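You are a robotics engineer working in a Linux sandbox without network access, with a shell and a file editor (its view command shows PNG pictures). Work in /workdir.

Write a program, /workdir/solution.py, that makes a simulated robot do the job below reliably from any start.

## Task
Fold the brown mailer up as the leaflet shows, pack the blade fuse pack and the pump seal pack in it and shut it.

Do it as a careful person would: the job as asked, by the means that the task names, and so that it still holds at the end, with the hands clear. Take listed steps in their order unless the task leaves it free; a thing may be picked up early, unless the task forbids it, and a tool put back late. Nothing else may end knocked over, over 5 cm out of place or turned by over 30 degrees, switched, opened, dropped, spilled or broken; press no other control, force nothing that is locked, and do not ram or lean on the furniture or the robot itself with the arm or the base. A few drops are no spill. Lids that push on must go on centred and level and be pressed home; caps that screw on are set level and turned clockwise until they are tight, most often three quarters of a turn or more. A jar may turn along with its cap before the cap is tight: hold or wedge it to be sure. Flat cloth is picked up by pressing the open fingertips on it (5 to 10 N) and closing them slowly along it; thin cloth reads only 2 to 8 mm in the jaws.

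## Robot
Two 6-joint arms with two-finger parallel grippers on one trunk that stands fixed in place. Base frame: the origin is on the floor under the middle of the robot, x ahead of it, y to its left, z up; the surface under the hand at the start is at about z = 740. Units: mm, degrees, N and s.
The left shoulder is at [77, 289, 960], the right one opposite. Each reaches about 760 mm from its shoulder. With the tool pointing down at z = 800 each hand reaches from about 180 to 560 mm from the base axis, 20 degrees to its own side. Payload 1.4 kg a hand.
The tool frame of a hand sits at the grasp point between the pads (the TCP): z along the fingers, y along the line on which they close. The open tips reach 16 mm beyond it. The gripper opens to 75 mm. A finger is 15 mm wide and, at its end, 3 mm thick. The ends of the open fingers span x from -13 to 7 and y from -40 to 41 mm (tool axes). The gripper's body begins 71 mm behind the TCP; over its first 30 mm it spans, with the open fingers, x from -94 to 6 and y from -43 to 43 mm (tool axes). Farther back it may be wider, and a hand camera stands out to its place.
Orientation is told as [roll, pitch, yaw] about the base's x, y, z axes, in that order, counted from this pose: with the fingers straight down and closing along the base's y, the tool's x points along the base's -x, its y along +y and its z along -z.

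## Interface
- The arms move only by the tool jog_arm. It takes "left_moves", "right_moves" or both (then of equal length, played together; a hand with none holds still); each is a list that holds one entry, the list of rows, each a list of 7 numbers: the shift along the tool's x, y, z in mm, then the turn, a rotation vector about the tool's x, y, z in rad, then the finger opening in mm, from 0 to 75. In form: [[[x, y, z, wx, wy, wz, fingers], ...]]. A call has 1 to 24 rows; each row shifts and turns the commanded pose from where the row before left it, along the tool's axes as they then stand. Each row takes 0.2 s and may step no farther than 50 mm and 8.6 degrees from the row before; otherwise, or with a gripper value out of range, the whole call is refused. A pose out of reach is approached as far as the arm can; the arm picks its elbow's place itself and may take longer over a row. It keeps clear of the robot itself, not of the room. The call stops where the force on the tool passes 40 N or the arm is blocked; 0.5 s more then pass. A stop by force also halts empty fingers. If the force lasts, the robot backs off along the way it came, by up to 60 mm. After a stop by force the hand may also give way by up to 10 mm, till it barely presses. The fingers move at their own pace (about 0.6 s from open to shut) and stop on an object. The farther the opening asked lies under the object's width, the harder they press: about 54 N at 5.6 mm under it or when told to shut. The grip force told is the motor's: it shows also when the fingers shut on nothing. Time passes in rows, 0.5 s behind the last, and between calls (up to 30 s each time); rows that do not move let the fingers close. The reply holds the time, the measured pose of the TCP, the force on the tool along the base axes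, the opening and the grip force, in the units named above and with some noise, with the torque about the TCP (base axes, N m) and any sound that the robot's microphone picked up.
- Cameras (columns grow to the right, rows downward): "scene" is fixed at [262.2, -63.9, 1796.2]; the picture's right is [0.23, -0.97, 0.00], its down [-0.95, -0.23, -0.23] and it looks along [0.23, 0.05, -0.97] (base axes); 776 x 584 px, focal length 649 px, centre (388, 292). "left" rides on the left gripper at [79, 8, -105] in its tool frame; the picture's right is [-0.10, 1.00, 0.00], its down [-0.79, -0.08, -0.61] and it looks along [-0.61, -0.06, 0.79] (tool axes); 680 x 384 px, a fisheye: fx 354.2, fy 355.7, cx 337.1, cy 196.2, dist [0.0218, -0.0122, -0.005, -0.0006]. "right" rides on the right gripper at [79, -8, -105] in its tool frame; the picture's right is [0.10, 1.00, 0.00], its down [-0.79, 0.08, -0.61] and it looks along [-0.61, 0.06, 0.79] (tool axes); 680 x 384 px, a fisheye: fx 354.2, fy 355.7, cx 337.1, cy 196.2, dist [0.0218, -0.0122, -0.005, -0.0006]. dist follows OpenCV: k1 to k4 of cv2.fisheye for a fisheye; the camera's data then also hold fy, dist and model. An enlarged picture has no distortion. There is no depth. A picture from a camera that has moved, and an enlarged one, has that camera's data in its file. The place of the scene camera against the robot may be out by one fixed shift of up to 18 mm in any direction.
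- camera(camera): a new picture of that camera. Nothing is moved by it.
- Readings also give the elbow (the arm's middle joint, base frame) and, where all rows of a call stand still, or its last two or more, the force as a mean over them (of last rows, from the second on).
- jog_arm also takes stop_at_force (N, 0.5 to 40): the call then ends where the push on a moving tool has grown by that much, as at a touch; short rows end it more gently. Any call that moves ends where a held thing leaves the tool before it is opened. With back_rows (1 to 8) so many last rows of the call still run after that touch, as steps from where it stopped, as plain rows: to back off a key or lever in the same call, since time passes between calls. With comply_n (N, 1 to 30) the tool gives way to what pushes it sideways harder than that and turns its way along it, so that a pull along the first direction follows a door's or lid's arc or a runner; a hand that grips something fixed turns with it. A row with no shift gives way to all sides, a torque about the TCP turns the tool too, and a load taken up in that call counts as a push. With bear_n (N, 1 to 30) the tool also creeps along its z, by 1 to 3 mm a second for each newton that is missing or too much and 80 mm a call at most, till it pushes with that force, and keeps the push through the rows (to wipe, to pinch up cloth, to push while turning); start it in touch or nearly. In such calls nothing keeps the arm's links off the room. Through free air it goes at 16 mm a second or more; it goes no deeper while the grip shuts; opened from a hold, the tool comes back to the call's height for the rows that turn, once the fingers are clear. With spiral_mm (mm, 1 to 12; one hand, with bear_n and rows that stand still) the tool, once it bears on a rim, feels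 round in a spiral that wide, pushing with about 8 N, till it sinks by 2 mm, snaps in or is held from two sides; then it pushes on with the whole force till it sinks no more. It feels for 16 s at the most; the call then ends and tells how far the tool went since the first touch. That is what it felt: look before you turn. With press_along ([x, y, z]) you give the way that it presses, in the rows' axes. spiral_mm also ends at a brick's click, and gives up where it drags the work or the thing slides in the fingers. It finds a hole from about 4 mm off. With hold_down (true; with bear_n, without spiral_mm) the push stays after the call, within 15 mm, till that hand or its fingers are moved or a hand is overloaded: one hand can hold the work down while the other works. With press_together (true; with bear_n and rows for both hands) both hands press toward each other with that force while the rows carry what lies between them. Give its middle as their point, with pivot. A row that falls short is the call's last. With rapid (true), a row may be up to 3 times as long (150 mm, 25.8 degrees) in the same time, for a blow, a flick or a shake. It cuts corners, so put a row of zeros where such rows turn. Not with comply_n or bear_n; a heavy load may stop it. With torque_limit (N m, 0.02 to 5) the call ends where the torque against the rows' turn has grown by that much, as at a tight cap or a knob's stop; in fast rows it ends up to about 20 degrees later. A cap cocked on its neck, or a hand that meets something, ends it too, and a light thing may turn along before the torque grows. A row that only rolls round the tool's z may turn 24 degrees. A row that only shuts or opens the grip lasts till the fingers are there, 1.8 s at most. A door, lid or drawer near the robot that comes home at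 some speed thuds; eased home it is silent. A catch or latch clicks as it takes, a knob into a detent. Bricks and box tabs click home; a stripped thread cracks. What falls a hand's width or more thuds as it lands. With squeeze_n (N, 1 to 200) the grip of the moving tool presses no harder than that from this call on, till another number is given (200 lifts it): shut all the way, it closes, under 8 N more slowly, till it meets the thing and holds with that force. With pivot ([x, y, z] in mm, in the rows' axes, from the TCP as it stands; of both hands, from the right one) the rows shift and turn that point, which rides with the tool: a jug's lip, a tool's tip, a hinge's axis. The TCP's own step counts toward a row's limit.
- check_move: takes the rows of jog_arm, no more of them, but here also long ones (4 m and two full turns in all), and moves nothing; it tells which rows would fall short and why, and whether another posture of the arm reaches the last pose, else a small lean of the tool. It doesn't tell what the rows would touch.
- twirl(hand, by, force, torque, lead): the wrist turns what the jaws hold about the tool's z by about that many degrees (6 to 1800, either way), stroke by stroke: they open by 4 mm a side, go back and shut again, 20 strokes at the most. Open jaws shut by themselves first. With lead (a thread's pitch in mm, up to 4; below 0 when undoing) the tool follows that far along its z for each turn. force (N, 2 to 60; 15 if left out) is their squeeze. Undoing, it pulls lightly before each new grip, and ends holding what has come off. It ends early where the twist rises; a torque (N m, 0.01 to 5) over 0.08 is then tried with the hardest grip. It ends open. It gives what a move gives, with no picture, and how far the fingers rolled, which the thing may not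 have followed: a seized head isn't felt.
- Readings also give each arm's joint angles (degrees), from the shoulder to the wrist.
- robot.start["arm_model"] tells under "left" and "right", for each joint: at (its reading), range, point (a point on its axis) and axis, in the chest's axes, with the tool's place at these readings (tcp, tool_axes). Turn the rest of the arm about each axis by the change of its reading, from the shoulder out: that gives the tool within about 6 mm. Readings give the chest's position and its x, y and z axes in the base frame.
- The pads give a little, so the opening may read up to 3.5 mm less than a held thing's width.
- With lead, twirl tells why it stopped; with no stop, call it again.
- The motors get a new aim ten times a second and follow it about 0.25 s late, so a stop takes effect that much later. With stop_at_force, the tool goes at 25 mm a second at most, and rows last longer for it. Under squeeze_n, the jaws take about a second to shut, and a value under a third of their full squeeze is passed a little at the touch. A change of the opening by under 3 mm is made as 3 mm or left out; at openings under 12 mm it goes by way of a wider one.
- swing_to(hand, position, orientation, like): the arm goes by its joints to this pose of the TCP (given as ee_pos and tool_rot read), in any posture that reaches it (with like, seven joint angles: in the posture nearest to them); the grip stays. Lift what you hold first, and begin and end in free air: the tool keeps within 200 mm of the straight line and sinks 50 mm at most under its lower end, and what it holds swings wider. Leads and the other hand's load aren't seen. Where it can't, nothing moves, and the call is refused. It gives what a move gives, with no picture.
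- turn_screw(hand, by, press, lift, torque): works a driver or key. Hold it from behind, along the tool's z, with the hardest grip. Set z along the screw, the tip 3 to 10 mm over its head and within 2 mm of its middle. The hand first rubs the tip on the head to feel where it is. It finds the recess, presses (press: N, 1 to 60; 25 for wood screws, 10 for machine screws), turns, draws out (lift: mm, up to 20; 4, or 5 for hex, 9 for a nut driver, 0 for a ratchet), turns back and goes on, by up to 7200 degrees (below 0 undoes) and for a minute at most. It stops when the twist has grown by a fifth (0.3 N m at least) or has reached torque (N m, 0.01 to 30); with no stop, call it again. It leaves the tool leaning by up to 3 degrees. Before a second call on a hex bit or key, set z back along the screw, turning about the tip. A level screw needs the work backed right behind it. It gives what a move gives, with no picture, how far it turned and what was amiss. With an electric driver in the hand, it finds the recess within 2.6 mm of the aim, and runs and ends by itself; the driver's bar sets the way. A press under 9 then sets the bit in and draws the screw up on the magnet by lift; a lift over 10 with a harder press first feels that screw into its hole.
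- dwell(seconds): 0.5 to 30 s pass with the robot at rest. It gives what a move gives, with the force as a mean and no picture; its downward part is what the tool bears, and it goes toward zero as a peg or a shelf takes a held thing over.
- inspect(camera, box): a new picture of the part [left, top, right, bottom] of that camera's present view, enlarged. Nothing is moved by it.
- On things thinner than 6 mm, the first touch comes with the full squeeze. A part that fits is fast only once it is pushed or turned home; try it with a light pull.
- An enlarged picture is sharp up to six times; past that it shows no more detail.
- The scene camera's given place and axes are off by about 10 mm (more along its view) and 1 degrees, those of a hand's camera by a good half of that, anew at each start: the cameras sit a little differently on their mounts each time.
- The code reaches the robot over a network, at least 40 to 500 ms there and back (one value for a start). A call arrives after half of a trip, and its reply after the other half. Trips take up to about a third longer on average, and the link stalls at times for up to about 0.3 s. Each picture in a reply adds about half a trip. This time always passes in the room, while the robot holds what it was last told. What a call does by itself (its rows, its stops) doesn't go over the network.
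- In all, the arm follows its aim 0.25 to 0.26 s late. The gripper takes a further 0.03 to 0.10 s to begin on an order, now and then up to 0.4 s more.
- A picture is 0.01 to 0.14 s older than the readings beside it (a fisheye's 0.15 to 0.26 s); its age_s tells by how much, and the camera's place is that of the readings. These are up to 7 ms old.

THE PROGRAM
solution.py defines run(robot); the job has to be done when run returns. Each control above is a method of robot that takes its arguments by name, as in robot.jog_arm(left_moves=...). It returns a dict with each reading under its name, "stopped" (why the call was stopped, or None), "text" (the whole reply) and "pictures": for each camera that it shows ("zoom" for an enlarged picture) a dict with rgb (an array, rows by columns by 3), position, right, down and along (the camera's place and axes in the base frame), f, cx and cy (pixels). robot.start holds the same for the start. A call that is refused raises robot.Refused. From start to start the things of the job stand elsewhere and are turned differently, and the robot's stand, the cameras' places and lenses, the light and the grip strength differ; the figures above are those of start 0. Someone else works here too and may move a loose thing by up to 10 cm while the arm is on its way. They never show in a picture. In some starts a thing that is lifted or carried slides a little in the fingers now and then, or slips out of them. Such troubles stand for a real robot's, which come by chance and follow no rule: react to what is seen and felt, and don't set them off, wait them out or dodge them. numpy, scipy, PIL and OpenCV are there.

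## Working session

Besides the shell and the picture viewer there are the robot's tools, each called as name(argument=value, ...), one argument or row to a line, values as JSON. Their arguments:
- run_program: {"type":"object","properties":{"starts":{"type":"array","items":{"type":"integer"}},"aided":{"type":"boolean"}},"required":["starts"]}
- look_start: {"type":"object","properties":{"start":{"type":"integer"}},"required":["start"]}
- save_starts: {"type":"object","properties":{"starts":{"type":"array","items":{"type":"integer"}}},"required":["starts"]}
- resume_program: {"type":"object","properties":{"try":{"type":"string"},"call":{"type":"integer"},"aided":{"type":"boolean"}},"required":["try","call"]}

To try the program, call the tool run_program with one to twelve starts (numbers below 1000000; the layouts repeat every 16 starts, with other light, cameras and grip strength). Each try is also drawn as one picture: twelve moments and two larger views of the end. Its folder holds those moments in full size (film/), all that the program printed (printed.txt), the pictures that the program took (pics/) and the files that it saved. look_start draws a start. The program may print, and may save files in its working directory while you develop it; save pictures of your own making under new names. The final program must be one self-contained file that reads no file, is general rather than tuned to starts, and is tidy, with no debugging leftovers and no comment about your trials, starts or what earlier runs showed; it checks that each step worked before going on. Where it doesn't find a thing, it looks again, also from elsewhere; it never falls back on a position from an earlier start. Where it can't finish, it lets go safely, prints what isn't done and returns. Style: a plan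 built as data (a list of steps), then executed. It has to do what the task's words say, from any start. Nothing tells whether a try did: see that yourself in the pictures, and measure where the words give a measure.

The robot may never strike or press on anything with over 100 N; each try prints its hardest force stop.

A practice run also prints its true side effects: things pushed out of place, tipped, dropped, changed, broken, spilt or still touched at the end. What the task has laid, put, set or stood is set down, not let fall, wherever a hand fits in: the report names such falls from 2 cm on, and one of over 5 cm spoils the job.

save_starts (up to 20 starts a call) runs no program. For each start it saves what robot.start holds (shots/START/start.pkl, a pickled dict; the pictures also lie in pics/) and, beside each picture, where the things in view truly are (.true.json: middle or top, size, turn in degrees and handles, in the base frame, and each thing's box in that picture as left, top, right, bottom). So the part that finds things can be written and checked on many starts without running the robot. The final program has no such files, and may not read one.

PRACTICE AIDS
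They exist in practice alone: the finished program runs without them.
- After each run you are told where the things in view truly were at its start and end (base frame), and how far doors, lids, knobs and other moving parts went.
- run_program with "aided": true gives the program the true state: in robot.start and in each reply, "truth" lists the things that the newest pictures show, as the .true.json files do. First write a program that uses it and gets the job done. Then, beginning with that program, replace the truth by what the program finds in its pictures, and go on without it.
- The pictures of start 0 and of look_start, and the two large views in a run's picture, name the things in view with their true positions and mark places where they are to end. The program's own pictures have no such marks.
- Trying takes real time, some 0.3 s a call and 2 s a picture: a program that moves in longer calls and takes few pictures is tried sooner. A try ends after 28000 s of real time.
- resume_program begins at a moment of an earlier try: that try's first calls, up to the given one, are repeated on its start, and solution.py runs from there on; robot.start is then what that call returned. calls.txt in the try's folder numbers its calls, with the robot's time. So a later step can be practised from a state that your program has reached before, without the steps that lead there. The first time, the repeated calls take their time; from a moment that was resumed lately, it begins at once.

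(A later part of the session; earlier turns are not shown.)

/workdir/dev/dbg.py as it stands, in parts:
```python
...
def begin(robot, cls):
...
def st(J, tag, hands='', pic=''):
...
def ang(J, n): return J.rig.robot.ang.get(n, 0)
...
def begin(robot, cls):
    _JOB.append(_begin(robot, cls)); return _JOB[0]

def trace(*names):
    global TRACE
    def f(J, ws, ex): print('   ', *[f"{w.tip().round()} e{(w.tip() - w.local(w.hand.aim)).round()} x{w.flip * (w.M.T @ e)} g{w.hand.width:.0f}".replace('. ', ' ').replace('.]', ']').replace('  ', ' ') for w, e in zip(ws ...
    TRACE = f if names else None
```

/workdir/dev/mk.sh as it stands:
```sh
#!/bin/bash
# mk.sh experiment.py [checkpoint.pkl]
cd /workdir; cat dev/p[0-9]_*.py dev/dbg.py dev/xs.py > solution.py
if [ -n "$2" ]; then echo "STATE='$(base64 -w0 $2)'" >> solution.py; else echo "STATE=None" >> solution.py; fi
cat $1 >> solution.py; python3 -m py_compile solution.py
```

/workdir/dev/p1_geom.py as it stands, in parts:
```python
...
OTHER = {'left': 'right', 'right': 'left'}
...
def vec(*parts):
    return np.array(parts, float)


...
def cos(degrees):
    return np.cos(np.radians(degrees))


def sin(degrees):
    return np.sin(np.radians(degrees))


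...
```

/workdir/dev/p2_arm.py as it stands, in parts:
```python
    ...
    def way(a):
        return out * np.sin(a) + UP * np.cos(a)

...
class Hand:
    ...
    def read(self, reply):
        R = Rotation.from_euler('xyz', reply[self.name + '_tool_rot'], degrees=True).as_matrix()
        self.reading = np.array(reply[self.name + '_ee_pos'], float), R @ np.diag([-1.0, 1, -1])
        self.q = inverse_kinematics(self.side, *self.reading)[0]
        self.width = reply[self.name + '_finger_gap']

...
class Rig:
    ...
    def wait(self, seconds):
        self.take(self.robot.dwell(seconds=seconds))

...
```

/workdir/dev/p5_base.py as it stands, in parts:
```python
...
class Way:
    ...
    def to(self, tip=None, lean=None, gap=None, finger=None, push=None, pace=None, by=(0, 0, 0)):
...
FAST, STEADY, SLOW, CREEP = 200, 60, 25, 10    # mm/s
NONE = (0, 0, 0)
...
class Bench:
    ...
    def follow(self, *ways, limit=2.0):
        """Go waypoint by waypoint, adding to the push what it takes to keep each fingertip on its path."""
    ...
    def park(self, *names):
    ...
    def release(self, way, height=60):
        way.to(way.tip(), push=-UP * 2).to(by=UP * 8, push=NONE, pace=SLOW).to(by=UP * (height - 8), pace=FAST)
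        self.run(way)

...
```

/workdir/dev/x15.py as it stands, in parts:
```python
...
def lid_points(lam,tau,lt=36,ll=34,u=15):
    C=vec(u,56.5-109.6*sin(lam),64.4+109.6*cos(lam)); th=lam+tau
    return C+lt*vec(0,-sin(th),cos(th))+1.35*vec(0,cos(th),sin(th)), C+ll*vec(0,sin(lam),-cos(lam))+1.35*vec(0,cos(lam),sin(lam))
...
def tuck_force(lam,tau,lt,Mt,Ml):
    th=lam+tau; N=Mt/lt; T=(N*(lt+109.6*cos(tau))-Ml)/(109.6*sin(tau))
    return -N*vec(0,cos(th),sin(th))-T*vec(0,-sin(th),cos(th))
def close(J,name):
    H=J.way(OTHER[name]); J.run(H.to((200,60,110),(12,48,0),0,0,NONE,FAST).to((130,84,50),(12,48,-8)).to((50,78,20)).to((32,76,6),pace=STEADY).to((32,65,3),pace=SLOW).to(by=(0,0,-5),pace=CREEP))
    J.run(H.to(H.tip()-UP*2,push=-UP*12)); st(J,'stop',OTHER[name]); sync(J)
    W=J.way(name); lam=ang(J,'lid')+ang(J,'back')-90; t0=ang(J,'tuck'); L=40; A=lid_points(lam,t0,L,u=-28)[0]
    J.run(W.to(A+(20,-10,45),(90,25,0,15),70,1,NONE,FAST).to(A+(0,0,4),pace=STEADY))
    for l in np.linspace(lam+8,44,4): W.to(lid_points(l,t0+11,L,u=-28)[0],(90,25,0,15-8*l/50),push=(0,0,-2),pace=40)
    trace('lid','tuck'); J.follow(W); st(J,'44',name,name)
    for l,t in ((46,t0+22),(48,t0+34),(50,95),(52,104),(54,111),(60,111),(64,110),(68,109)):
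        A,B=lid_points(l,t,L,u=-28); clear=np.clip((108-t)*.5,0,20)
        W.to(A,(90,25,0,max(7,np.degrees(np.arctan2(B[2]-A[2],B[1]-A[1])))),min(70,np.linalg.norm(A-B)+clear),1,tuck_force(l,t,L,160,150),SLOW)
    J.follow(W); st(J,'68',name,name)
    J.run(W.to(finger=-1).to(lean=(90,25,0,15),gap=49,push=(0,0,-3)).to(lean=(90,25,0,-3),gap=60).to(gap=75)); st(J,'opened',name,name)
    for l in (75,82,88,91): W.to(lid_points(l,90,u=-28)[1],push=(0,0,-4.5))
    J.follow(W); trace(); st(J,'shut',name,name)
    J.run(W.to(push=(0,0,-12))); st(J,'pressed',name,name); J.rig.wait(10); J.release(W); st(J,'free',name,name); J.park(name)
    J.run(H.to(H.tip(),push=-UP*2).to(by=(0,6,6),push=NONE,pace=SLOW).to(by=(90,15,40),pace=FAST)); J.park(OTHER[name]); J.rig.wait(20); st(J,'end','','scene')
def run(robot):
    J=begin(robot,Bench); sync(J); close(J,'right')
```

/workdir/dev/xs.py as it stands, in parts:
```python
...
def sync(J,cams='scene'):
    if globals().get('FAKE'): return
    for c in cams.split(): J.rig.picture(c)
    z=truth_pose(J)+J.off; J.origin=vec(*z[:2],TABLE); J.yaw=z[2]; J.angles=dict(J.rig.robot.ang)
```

```bash
cd /workdir
python3 - <<'E'
s=open('dev/x15.py').read()
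s=s[:s.index('def close(')]
s+='''def close(J,name):
    W=J.way(name); lam=ang(J,'lid')+ang(J,'back')-90; t0=ang(J,'tuck'); L=42; u=8; A=lid_points(lam,t0,L,u=u)[0]
    J.run(W.to(A+(20,-10,45),(90,32,0,15),72,1,NONE,FAST).to(A+(0,0,4),pace=STEADY))
    trace('lid','tuck')
    for l,t,mt,ml in ((lam+3,t0+12,130,70),(lam+6,74,160,110),(15,88,160,140),(18,101,160,150),(22,113,160,150)):
        W.to(lid_points(l,t,L,u=u)[0],(90,32,0,15-12*t/113),push=tuck_force(l,t,L,mt,ml),pace=40)
    J.follow(W.to()); st(J,'folded',name,name+' '+OTHER[name])
    for l,t in ((24,116),(32,116),(42,115),(52,114),(58,113),(63,111),(68,109)):
        A,B=lid_points(l,t,L,32,u); F=1.5*vec(0,-cos(l),-sin(l))+2.5*vec(0,sin(l),-cos(l))*cos(l)
        W.to((A+B)/2,(90,32-l/8,0,np.degrees(np.arctan2(B[2]-A[2],B[1]-A[1]))),np.linalg.norm(A-B),0,F,40)
    J.follow(W); st(J,'68',name,name+' '+OTHER[name])
    J.run(W.to(finger=-1).to(lean=(90,25,0,15),gap=48,push=(0,0,-3)).to(lean=(90,25,0,-3),gap=60).to(gap=75)); st(J,'opened',name,name)
    for l in (75,82,88,91): W.to(lid_points(l,90,u=u,ll=32)[1],push=(0,0,-4.5))
    J.follow(W); trace(); st(J,'shut',name,name)
    J.run(W.to(push=(0,0,-12))); st(J,'pressed',name,name); J.rig.wait(10); J.release(W); st(J,'free',name,name); J.park(name); J.rig.wait(20); st(J,'end','','scene left')
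def run(robot):
    J=begin(robot,Bench); sync(J); J.run(J.way('left').to((170,-40,150),(0,55,10),75)); close(J,'right')
'''
open('dev/x15.py','w').write(s)
E
dev/mk.sh dev/x15.py runs/055_start14/ck_T.pkl; python3 dev/fake.py 14 | grep -E '!!|Error|Trace'
```

```text
(no output)
```

```bash
cd /workdir; ls; ls dev; cat dev/x15.py; wc -l dev/*.py
```

```text
__pycache__
dev
old
pics
runs
shots
solution.py
start0
arm.py
build.sh
clr.py
core.py
dbg.py
exp.py
fake.py
flatfit.py
kin.py
mk.sh
model.py
mont.py
p1_geom.py
p2_arm.py
p3_mailer.py
p4_vision.py
p5_base.py
x1.py
x10.py
x11.py
x12.py
x13.py
x14.py
x15.py
x2.py
x3.py
x4.py
x5.py
x6.py
x7.py
x8.py
x9.py
xs.py
def resync(J):
    r=J.rig.take(J.rig.robot.dwell(seconds=.5))
    for h in J.rig.hands.values(): J.rig.restart(h,r)
def hold(J,name,goal=None):
    H=J.way(name); spot=vec(52,-56.5,47)
    J.run(H.to((170,-70,130),(90,50,0),40,0,NONE,FAST).to(spot+(8,0,40)).to(spot,pace=STEADY).to().to())
    J.run(H.to(gap=0).to().to().to().to(),squeeze_n=40)
    if goal is not None:
        J.origin,J.yaw=goal; H=J.way(name); J.run(H.to(spot,(90,50,0),pace=STEADY).to().to())
    J.run(H.to(H.tip(),push=-UP*11)); st(J,'hold',name,name)
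def unhold(J,name):
    H=J.way(name); J.run(H.to(H.tip(),push=NONE).to(gap=36).to().to().to(by=(8,0,40),pace=STEADY).to((170,-70,130),pace=FAST),squeeze_n=200)
def lid_points(lam,tau,lt=36,ll=34,u=15):
    C=vec(u,56.5-109.6*sin(lam),64.4+109.6*cos(lam)); th=lam+tau
    return C+lt*vec(0,-sin(th),cos(th))+1.35*vec(0,cos(th),sin(th)), C+ll*vec(0,sin(lam),-cos(lam))+1.35*vec(0,cos(lam),sin(lam))
def tuck(J,name,top=140,hold=20):
    W=J.way(name); u=52; L=42; lam=ang(J,'lid')+ang(J,'back')-90; at=lambda l,t,side=1:lid_points(l,t,L,u=u)[0]-(1-side)*1.35*vec(0,cos(l+t),sin(l+t))
    def push(l,t,N=4.0): th=l+t; return -N*vec(0,cos(th),sin(th))-N*max(0,(L+110*cos(t))/(110*sin(t))-.1)*vec(0,-sin(th),cos(th))
    J.run(W.to((150,10,280),(90,35,0,8),60,0,NONE,FAST).to(at(lam,0,0)+(20,-8,45),(90,30,0,lam)).to(at(lam,0,0),pace=STEADY).to().to())
    J.rig.grip(name,0); st(J,'gripped',name,name)
    for t in np.linspace(0,76,8)[1:]: l=lam+(2-lam)*t/76; W.to(at(l,t,0),(90,30-t/8,0,l+t),pace=40)
    J.run(W); J.run(W.to(at(2,79,0),push=push(2,79))); st(J,'rolled',name,name)
    J.run(W.to(finger=-1).to(at(2,82),(90,22,0,74),gap=8,push=push(2,82)).to(at(2,86),(90,22,0,68),gap=20).to(gap=32)); st(J,'opened',name,name)
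    trace('tuck','lid','back')
    for l,t in ((2,96),(1,107),(-3,118),(-9,129),(-14,top)): W.to(at(l,t),(90,22,0,70),push=push(l,t),pace=40)
    J.follow(W.to()); trace(); J.rig.wait(hold); st(J,'pushed',name,name)
    J.run(W.to(at(-6,120),push=(0,1,-2.5)).to(at(0,98),push=(0,0,-1.5)).to(at(0,75)+UP*8,gap=44,push=NONE).to(by=(15,-50,15),pace=STEADY).to(by=(50,-5,35),pace=FAST)); st(J,'free',name,name+' scene')
def tuck_force(lam,tau,lt,Mt,Ml):
    th=lam+tau; N=Mt/lt; T=(N*(lt+109.6*cos(tau))-Ml)/(109.6*sin(tau))
    return -N*vec(0,cos(th),sin(th))-T*vec(0,-sin(th),cos(th))
def close(J,name):
    W=J.way(name); lam=ang(J,'lid')+ang(J,'back')-90; t0=ang(J,'tuck'); L=42; u=8; A=lid_points(lam,t0,L,u=u)[0]
    J.run(W.to(A+(20,-10,45),(90,32,0,15),72,1,NONE,FAST).to(A+(0,0,4),pace=STEADY))
    trace('lid','tuck')
    for l,t,mt,ml in ((lam+3,t0+12,130,70),(lam+6,74,160,110),(15,88,160,140),(18,101,160,150),(22,113,160,150)):
        W.to(lid_points(l,t,L,u=u)[0],(90,32,0,15-12*t/113),push=tuck_force(l,t,L,mt,ml),pace=40)
    J.follow(W.to()); st(J,'folded',name,name+' '+OTHER[name])
    for l,t in ((24,116),(32,116),(42,115),(52,114),(58,113),(63,111),(68,109)):
        A,B=lid_points(l,t,L,32,u); F=1.5*vec(0,-cos(l),-sin(l))+2.5*vec(0,sin(l),-cos(l))*cos(l)
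        W.to((A+B)/2,(90,32-l/8,0,np.degrees(np.arctan2(B[2]-A[2],B[1]-A[1]))),np.linalg.norm(A-B),0,F,40)
    J.follow(W); st(J,'68',name,name+' '+OTHER[name])
    J.run(W.to(finger=-1).to(lean=(90,25,0,15),gap=48,push=(0,0,-3)).to(lean=(90,25,0,-3),gap=60).to(gap=75)); st(J,'opened',name,name)
    for l in (75,82,88,91): W.to(lid_points(l,90,u=u,ll=32)[1],push=(0,0,-4.5))
    J.follow(W); trace(); st(J,'shut',name,name)
    J.run(W.to(push=(0,0,-12))); st(J,'pressed',name,name); J.rig.wait(10); J.release(W); st(J,'free',name,name); J.park(name); J.rig.wait(20); st(J,'end','','scene left')
def run(robot):
    J=begin(robot,Bench); sync(J); J.run(J.way('left').to((170,-40,150),(0,55,10),75)); close(J,'right')
   103 dev/arm.py
    87 dev/clr.py
    13 dev/core.py
   123 dev/dbg.py
    76 dev/exp.py
    35 dev/fake.py
    42 dev/flatfit.py
    28 dev/kin.py
    44 dev/model.py
    13 dev/mont.py
    60 dev/p1_geom.py
   262 dev/p2_arm.py
    77 dev/p3_mailer.py
   103 dev/p4_vision.py
   176 dev/p5_base.py
     7 dev/x1.py
    54 dev/x10.py
    33 dev/x11.py
    31 dev/x12.py
    42 dev/x13.py
     8 dev/x14.py
    47 dev/x15.py
    23 dev/x2.py
    25 dev/x3.py
    11 dev/x4.py
    27 dev/x5.py
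    17 dev/x6.py
    59 dev/x7.py
    15 dev/x8.py
    68 dev/x9.py
    16 dev/xs.py
  1725 total
```

```bash
cd /workdir; cat dev/p1_geom.py dev/p2_arm.py
```

```text
"""Fold a flat mailer into a box, pack two small packs in it and shut it, with two soft arms.

Work is planned in the mailer's frame: u along the box to the right, v toward the lid, w up, from the
middle of its floor. Moves are written for the right hand and mirrored for the left one.
"""
import re

import cv2
import numpy as np
from scipy.optimize import least_squares
from scipy.spatial.transform import Rotation

TABLE = 740.0
UP = np.array([0.0, 0.0, 1.0])
SIDE = {'left': -1, 'right': 1}
OTHER = {'left': 'right', 'right': 'left'}


class Failed(Exception):
    """A step did not work."""


# ---------------------------------------------------------------- geometry

def vec(*parts):
    return np.array(parts, float)


def unit(v):
    return np.asarray(v, float) / np.linalg.norm(v)


def rot(v):
    return Rotation.from_rotvec(v).as_matrix()


def rotvec(R):
    return Rotation.from_matrix(R).as_rotvec()


def rotz(degrees):
    return rot(UP * np.radians(degrees))


def cos(degrees):
    return np.cos(np.radians(degrees))


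def sin(degrees):
    return np.sin(np.radians(degrees))


def attitude(side, roll, out=0.0, forward=0.0, over=0.0):
    """Tool axes in the mailer's frame. The tool points down; at roll 0 it closes along u with its camera
    toward the robot, at roll 90 along v with its camera outward. It then leans outward and toward the robot,
    and last is turned over toward the robot about u."""
    down = np.array([[0.0, -1, 0], [-1, 0, 0], [0, 0, -1]])
    R = rot(np.radians([over, 0, 0])) @ rot(np.radians([forward, out, 0])) @ rotz(roll) @ down
    return np.diag([side, 1, 1]) @ R @ np.diag([1, side, 1])


# ---------------------------------------------------------------- the arms

LIMITS = np.array([[-148, 173], [-88, 118], [2, 175], [-88, 88], [2, 178], [-118, 118]], float)
UPPER_ARM, FOREARM, WRIST_LINK, ELBOW_BEND = 264.0, 252.2, 74.0, np.radians(13.75)
WRIST = vec(-44, 0, -166)
STIFFNESS = np.radians([80, 80, 80, 10, 10, 10])    # N m per degree
FRICTION = vec(0.33, 1.25, 0.85, 0.9, 0.65, 0.6)    # degrees by which a moving joint trails its command
DROOP = vec(0, -0.08, -0.2, 0.05, 0, 0)
SAG = vec(0, 0.06, 0.1, 0.25, 0.3, 0)               # degrees per N m that the readings do not show
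SLACK = vec(0.2, 0.04, 0, 0.02, 0.08, 0.07)
ROW_TIME = 0.2
CHEST = 170, 875                                    # the robot's chest fills what is behind this x and under this z
HULL = np.array([(0, 0, 16)] + [(x, y, z) for x, half, z in ((6, 60, -50), (-94, 45, -60), (100, 22, -98), (100, 22, -125),
                                                             (-44, 35, -170)) for y in (-half, half)], float)


def forward_kinematics(side, q):
    """TCP, tool axes, and each joint's axis and a point on it."""
    q1, q2, q3, q4, q5, q6 = np.radians(q)
    out = vec(np.cos(q1), side * np.sin(q1), 0)
    across = vec(-out[1], out[0], 0)

    def way(a):
        return out * np.sin(a) + UP * np.cos(a)

    foot = vec(60, -300 * side, 960)
    shoulder = foot + 20 * out
    elbow = shoulder + UPPER_ARM * way(q2)
    knuckle = elbow + FOREARM * way(q2 + q3 - ELBOW_BEND)
    link, normal = way(q2 + q3 + q4), way(q2 + q3 + q4 - np.pi / 2)
    wrist = knuckle + WRIST_LINK * link
    z = link * np.sin(q5) + side * across * np.cos(q5)
    x = -normal * np.cos(q6) - side * np.cross(z, normal) * np.sin(q6)
    R = np.c_[x, np.cross(z, x), z]
    axes = np.array([side * UP, across, across, across, -side * normal, side * z])
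    return wrist - R @ WRIST, R, axes, np.array([foot, shoulder, elbow, knuckle, wrist, wrist])


def inverse_kinematics(side, p, R):
    """Joint angles, and their least margin to a limit in degrees (below zero: out of reach)."""
    v = p + R @ WRIST - vec(60, -300 * side, 960)
    out = unit([v[0], v[1], 0])
    z = R[:, 2]
    a = np.arctan2(z @ out, z[2]) % (2 * np.pi)
    link, normal = out * np.sin(a) + UP * np.cos(a), UP * np.sin(a) - out * np.cos(a)
    q5 = np.arctan2(z @ link, side * z @ np.cross(UP, out))
    q6 = np.arctan2(-side * R[:, 0] @ np.cross(z, normal), -R[:, 0] @ normal)
    w = v - 20 * out - WRIST_LINK * link
    reach = np.hypot(w @ out, w[2])
    bend = np.arccos(np.clip((reach ** 2 - UPPER_ARM ** 2 - FOREARM ** 2) / (2 * UPPER_ARM * FOREARM), -1, 1))
    q2 = np.arctan2(w @ out, w[2]) % (2 * np.pi)
    q2 -= np.arctan2(FOREARM * np.sin(bend), UPPER_ARM + FOREARM * np.cos(bend))
    q3 = bend + ELBOW_BEND
    q = np.degrees([side * np.arctan2(v[1], v[0]), q2, q3, a - q2 - q3, q5, q6])
    return q, min((q - LIMITS[:, 0]).min(), (LIMITS[:, 1] - q).min(), (505 - reach) / 2)


def levers(side, q, point):
    """Joint torques in N m for each newton along the base's axes at a point of the tool."""
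    p, R, axes, origins = forward_kinematics(side, q)
    return np.cross(axes, (p + R @ point - origins) / 1000)


def weight_torques(side, q):
    p, R, axes, at = forward_kinematics(side, q)
    masses = ((1.2, (at[1] + at[2]) / 2, 2), (1.0, (at[2] + at[3]) / 2, 3), (0.45, at[3], 3), (0.4, at[4], 4),
              (0.75, p + R @ vec(-44, 0, -90), 6))
    torques = np.zeros(6)
    for mass, centre, joints in masses:
        torques[:joints] -= 9.81 * mass * np.cross(axes, (centre - at) / 1000)[:joints, 2]
    return torques


class Aim:
    """Where a fingertip is to be in the base frame, and the force it is to exert there.
    finger: -1 or 1 for the tip on that side of the tool's y, 0 for the middle between the tips."""

    def __init__(self, tip, R, gap, finger=0, push=(0, 0, 0), pace=150.0):
        self.tip, self.R, self.gap, self.finger, self.pace = np.array(tip, float), R, gap, finger, pace
        self.push = np.array(push, float)

    @property
    def point(self):
        return vec(1, self.finger * self.gap / 2, 16)

    @property
    def tcp(self):
        return self.tip - self.R @ self.point

    def margin(self, side):
        """How freely the arm takes this pose: below zero it meets a joint's limit or the robot's chest."""
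        hull = self.tcp + HULL @ self.R.T
        clear = np.maximum(hull[:, 0] - CHEST[0], hull[:, 2] - CHEST[1]).min()
        q, slack = inverse_kinematics(side, self.tcp, self.R)
        return min(slack, q[4] - 12, clear / 3)

    def by_finger(self, finger):
        shift = self.R[:, 1] * (finger - self.finger) * self.gap / 2
        return Aim(self.tip + shift, self.R, self.gap, finger, self.push, self.pace)

    def rows_to(self, goal):
        start = self.by_finger(goal.finger)
        step = goal.pace * ROW_TIME
        turn = np.linalg.norm(rotvec(start.R.T @ goal.R))
        load = np.linalg.norm((goal.push - start.push) * vec(1, 1, 0.3))
        return int(np.ceil(max(1, np.linalg.norm(goal.tip - start.tip) / step, turn / min(0.13, step / 70), load / 1.2,
                               abs(goal.gap - start.gap) / 20 * abs(goal.finger))))

    def toward(self, goal, rows):
        start = self.by_finger(goal.finger)
        turn = rotvec(start.R.T @ goal.R)
        for t in np.arange(1, rows + 1) / rows:
            yield Aim(start.tip + t * (goal.tip - start.tip), start.R @ rot(t * turn),
                      start.gap + t * (goal.gap - start.gap), goal.finger,
                      start.push + t * (goal.push - start.push), goal.pace)


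class Hand:
    """One arm, with what is known of the difference between its readings and its true pose."""

    def __init__(self, name, reply):
        self.name, self.side = name, SIDE[name]
        self.offset, self.sag, self.slack, self.heading = np.zeros(6), SAG, SLACK, np.zeros(6)
        self.read(reply)
        self.opening = float(min(75, self.width))
        self.command = self.reading
        self.aim = self.here()
        place, axes = camera_pose(reply['pictures'][name])
        p, R = self.reading
        self.lens = self.mount = R.T @ (place - p), rot(rotvec(R.T @ axes))

    def read(self, reply):
        R = Rotation.from_euler('xyz', reply[self.name + '_tool_rot'], degrees=True).as_matrix()
        self.reading = np.array(reply[self.name + '_ee_pos'], float), R @ np.diag([-1.0, 1, -1])
        self.q = inverse_kinematics(self.side, *self.reading)[0]
        self.width = reply[self.name + '_finger_gap']

    def flex(self, q, heading):
        return self.offset + self.sag * weight_torques(self.side, q) - self.slack * heading

    def pose(self):
        return forward_kinematics(self.side, self.q + self.flex(self.q, self.heading))[:2]

    def here(self, finger=0):
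        p, R = self.pose()
        return Aim(p + R @ vec(1, 0, 16), R, self.opening).by_finger(finger)

    def camera(self):
        p, R = self.pose()
        return p + R @ self.lens[0], R @ self.lens[1]

    def felt(self):
        """The force that the fingertip exerts, from how far the joints give way."""
        lag = inverse_kinematics(self.side, *self.command)[0] - self.q - DROOP - FRICTION * self.heading
        J = levers(self.side, self.q, self.aim.point) / (STIFFNESS * FRICTION)[:, None]
        return np.linalg.lstsq(J, lag / FRICTION, rcond=None)[0]

    def commands(self, aims):
        """For each aim the pose to command: ahead of it by the joints' friction and by their give under its push."""
        before = inverse_kinematics(self.side, self.aim.tcp, self.aim.R)[0]
        load = levers(self.side, before, self.aim.point) @ self.aim.push
        heading, opening = self.heading, self.opening
        for k, aim in enumerate(aims):
            q = inverse_kinematics(self.side, aim.tcp, aim.R)[0]
            torque = levers(self.side, q, aim.point) @ aim.push
            travel = q - (before if k else self.q + self.flex(self.q, heading))
            heading = np.where(np.abs(torque - load) > 0.03, np.sign(torque - load), heading)
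            heading = np.where(np.abs(travel) > (0.015 if k else 0.12), np.sign(travel), heading)
            before, load = q, torque
            q = q - self.flex(q, heading) + DROOP + FRICTION * heading + torque / STIFFNESS
            final = aims[-1].gap
            if abs(aim.gap - opening) >= 3 and (aim.gap == final or abs(aim.gap - final) >= 3):
                opening = float(aim.gap)
            yield forward_kinematics(self.side, q)[:2], aim, heading, opening


def jog_rows(start, goal, opening, count):
    (p0, R0), (p1, R1) = start, goal
    shift, turn = R0.T @ (p1 - p0) / count, rotvec(R0.T @ R1) / count
    return [[*map(float, rot(-k * turn) @ shift), *map(float, turn), opening] for k in range(count)]


def jog_count(start, goal):
    (p0, R0), (p1, R1) = start, goal
    return int(np.ceil(max(np.linalg.norm(p1 - p0) / 48, np.linalg.norm(rotvec(R0.T @ R1)) / 0.145, 1)))


class Rig:
    """Both arms and the cameras."""

    def __init__(self, robot):
        self.robot = robot
        self.hands = {name: Hand(name, robot.start) for name in SIDE}
        self.heard = ''

    def take(self, reply):
        for hand in self.hands.values():
            hand.read(reply)
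        self.heard += reply['text']
        return reply

    def move(self, paths, carrying=False, **options):
        """Lead each hand through its list of aims, both in step. False if the robot stopped on the way."""
        aims = {name: [self.hands[name].aim] for name in paths}
        for k in range(max(map(len, paths.values()))):
            goals = {name: path[min(k, len(path) - 1)] for name, path in paths.items()}
            rows = max(aims[name][-1].rows_to(goal) for name, goal in goals.items())
            for name, goal in goals.items():
                aims[name] += aims[name][-1].toward(goal, rows)
        steps = list(zip(*[self.hands[name].commands(aims[name][1:]) for name in paths]))
        hands = [self.hands[name] for name in paths]
        while steps:
            rows, sent = {hand.name: [] for hand in hands}, []
            while steps:
                count = max(jog_count(hand.command, step[0]) for hand, step in zip(hands, steps[0]))
                if len(sent) + count > 24:
                    break
                sent += [steps[0]] * count
                for hand, step in zip(hands, steps.pop(0)):
                    rows[hand.name] += jog_rows(hand.command, step[0], step[3], count)
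                    hand.command, hand.aim, hand.heading, hand.opening = step
            reply = self.take(self.robot.jog_arm(**{name + '_moves': [r] for name, r in rows.items()}, **options))
            slipped = re.search(r'row (\d+).*held thing left', reply['text'])
            if reply['stopped'] or 'out of reach' in reply['text']:
                for hand in hands:
                    if reply['stopped'] or f'{hand.name} hand out of reach' in reply['text']:
                        self.restart(hand, reply)
                if carrying or not slipped:
                    return False
                steps = sent[int(slipped.group(1)) - 1:] + steps
        return True

    def restart(self, hand, reply):
        """Make the commanded pose known again, after a move that did not run as commanded."""
        hand.command = hand.reading
        try:
            self.take(self.robot.swing_to(hand=hand.name, position=reply[hand.name + '_ee_pos'],
                                          orientation=reply[hand.name + '_tool_rot'],
                                          like=reply[hand.name + '_joint angles']))
        except self.robot.Refused:
            pass
        hand.aim = hand.here()

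    def grip(self, name, opening, squeeze=200):
        """Move the fingers alone; the width at which they come to rest."""
        hand = self.hands[name]
        hand.aim = hand.aim.by_finger(0)
        hand.opening = hand.aim.gap = float(opening)
        for _ in range(3):
            before = hand.width
            self.take(self.robot.jog_arm(**{name + '_moves': [[[0.0] * 6 + [hand.opening]] * 2]}, squeeze_n=squeeze))
            if abs(hand.width - before) < 1 or abs(hand.width - opening) < 3.5:
                break
        return hand.width

    def wait(self, seconds):
        self.take(self.robot.dwell(seconds=seconds))

    def picture(self, camera):
        return self.robot.camera(camera=camera)['pictures'][camera]
```

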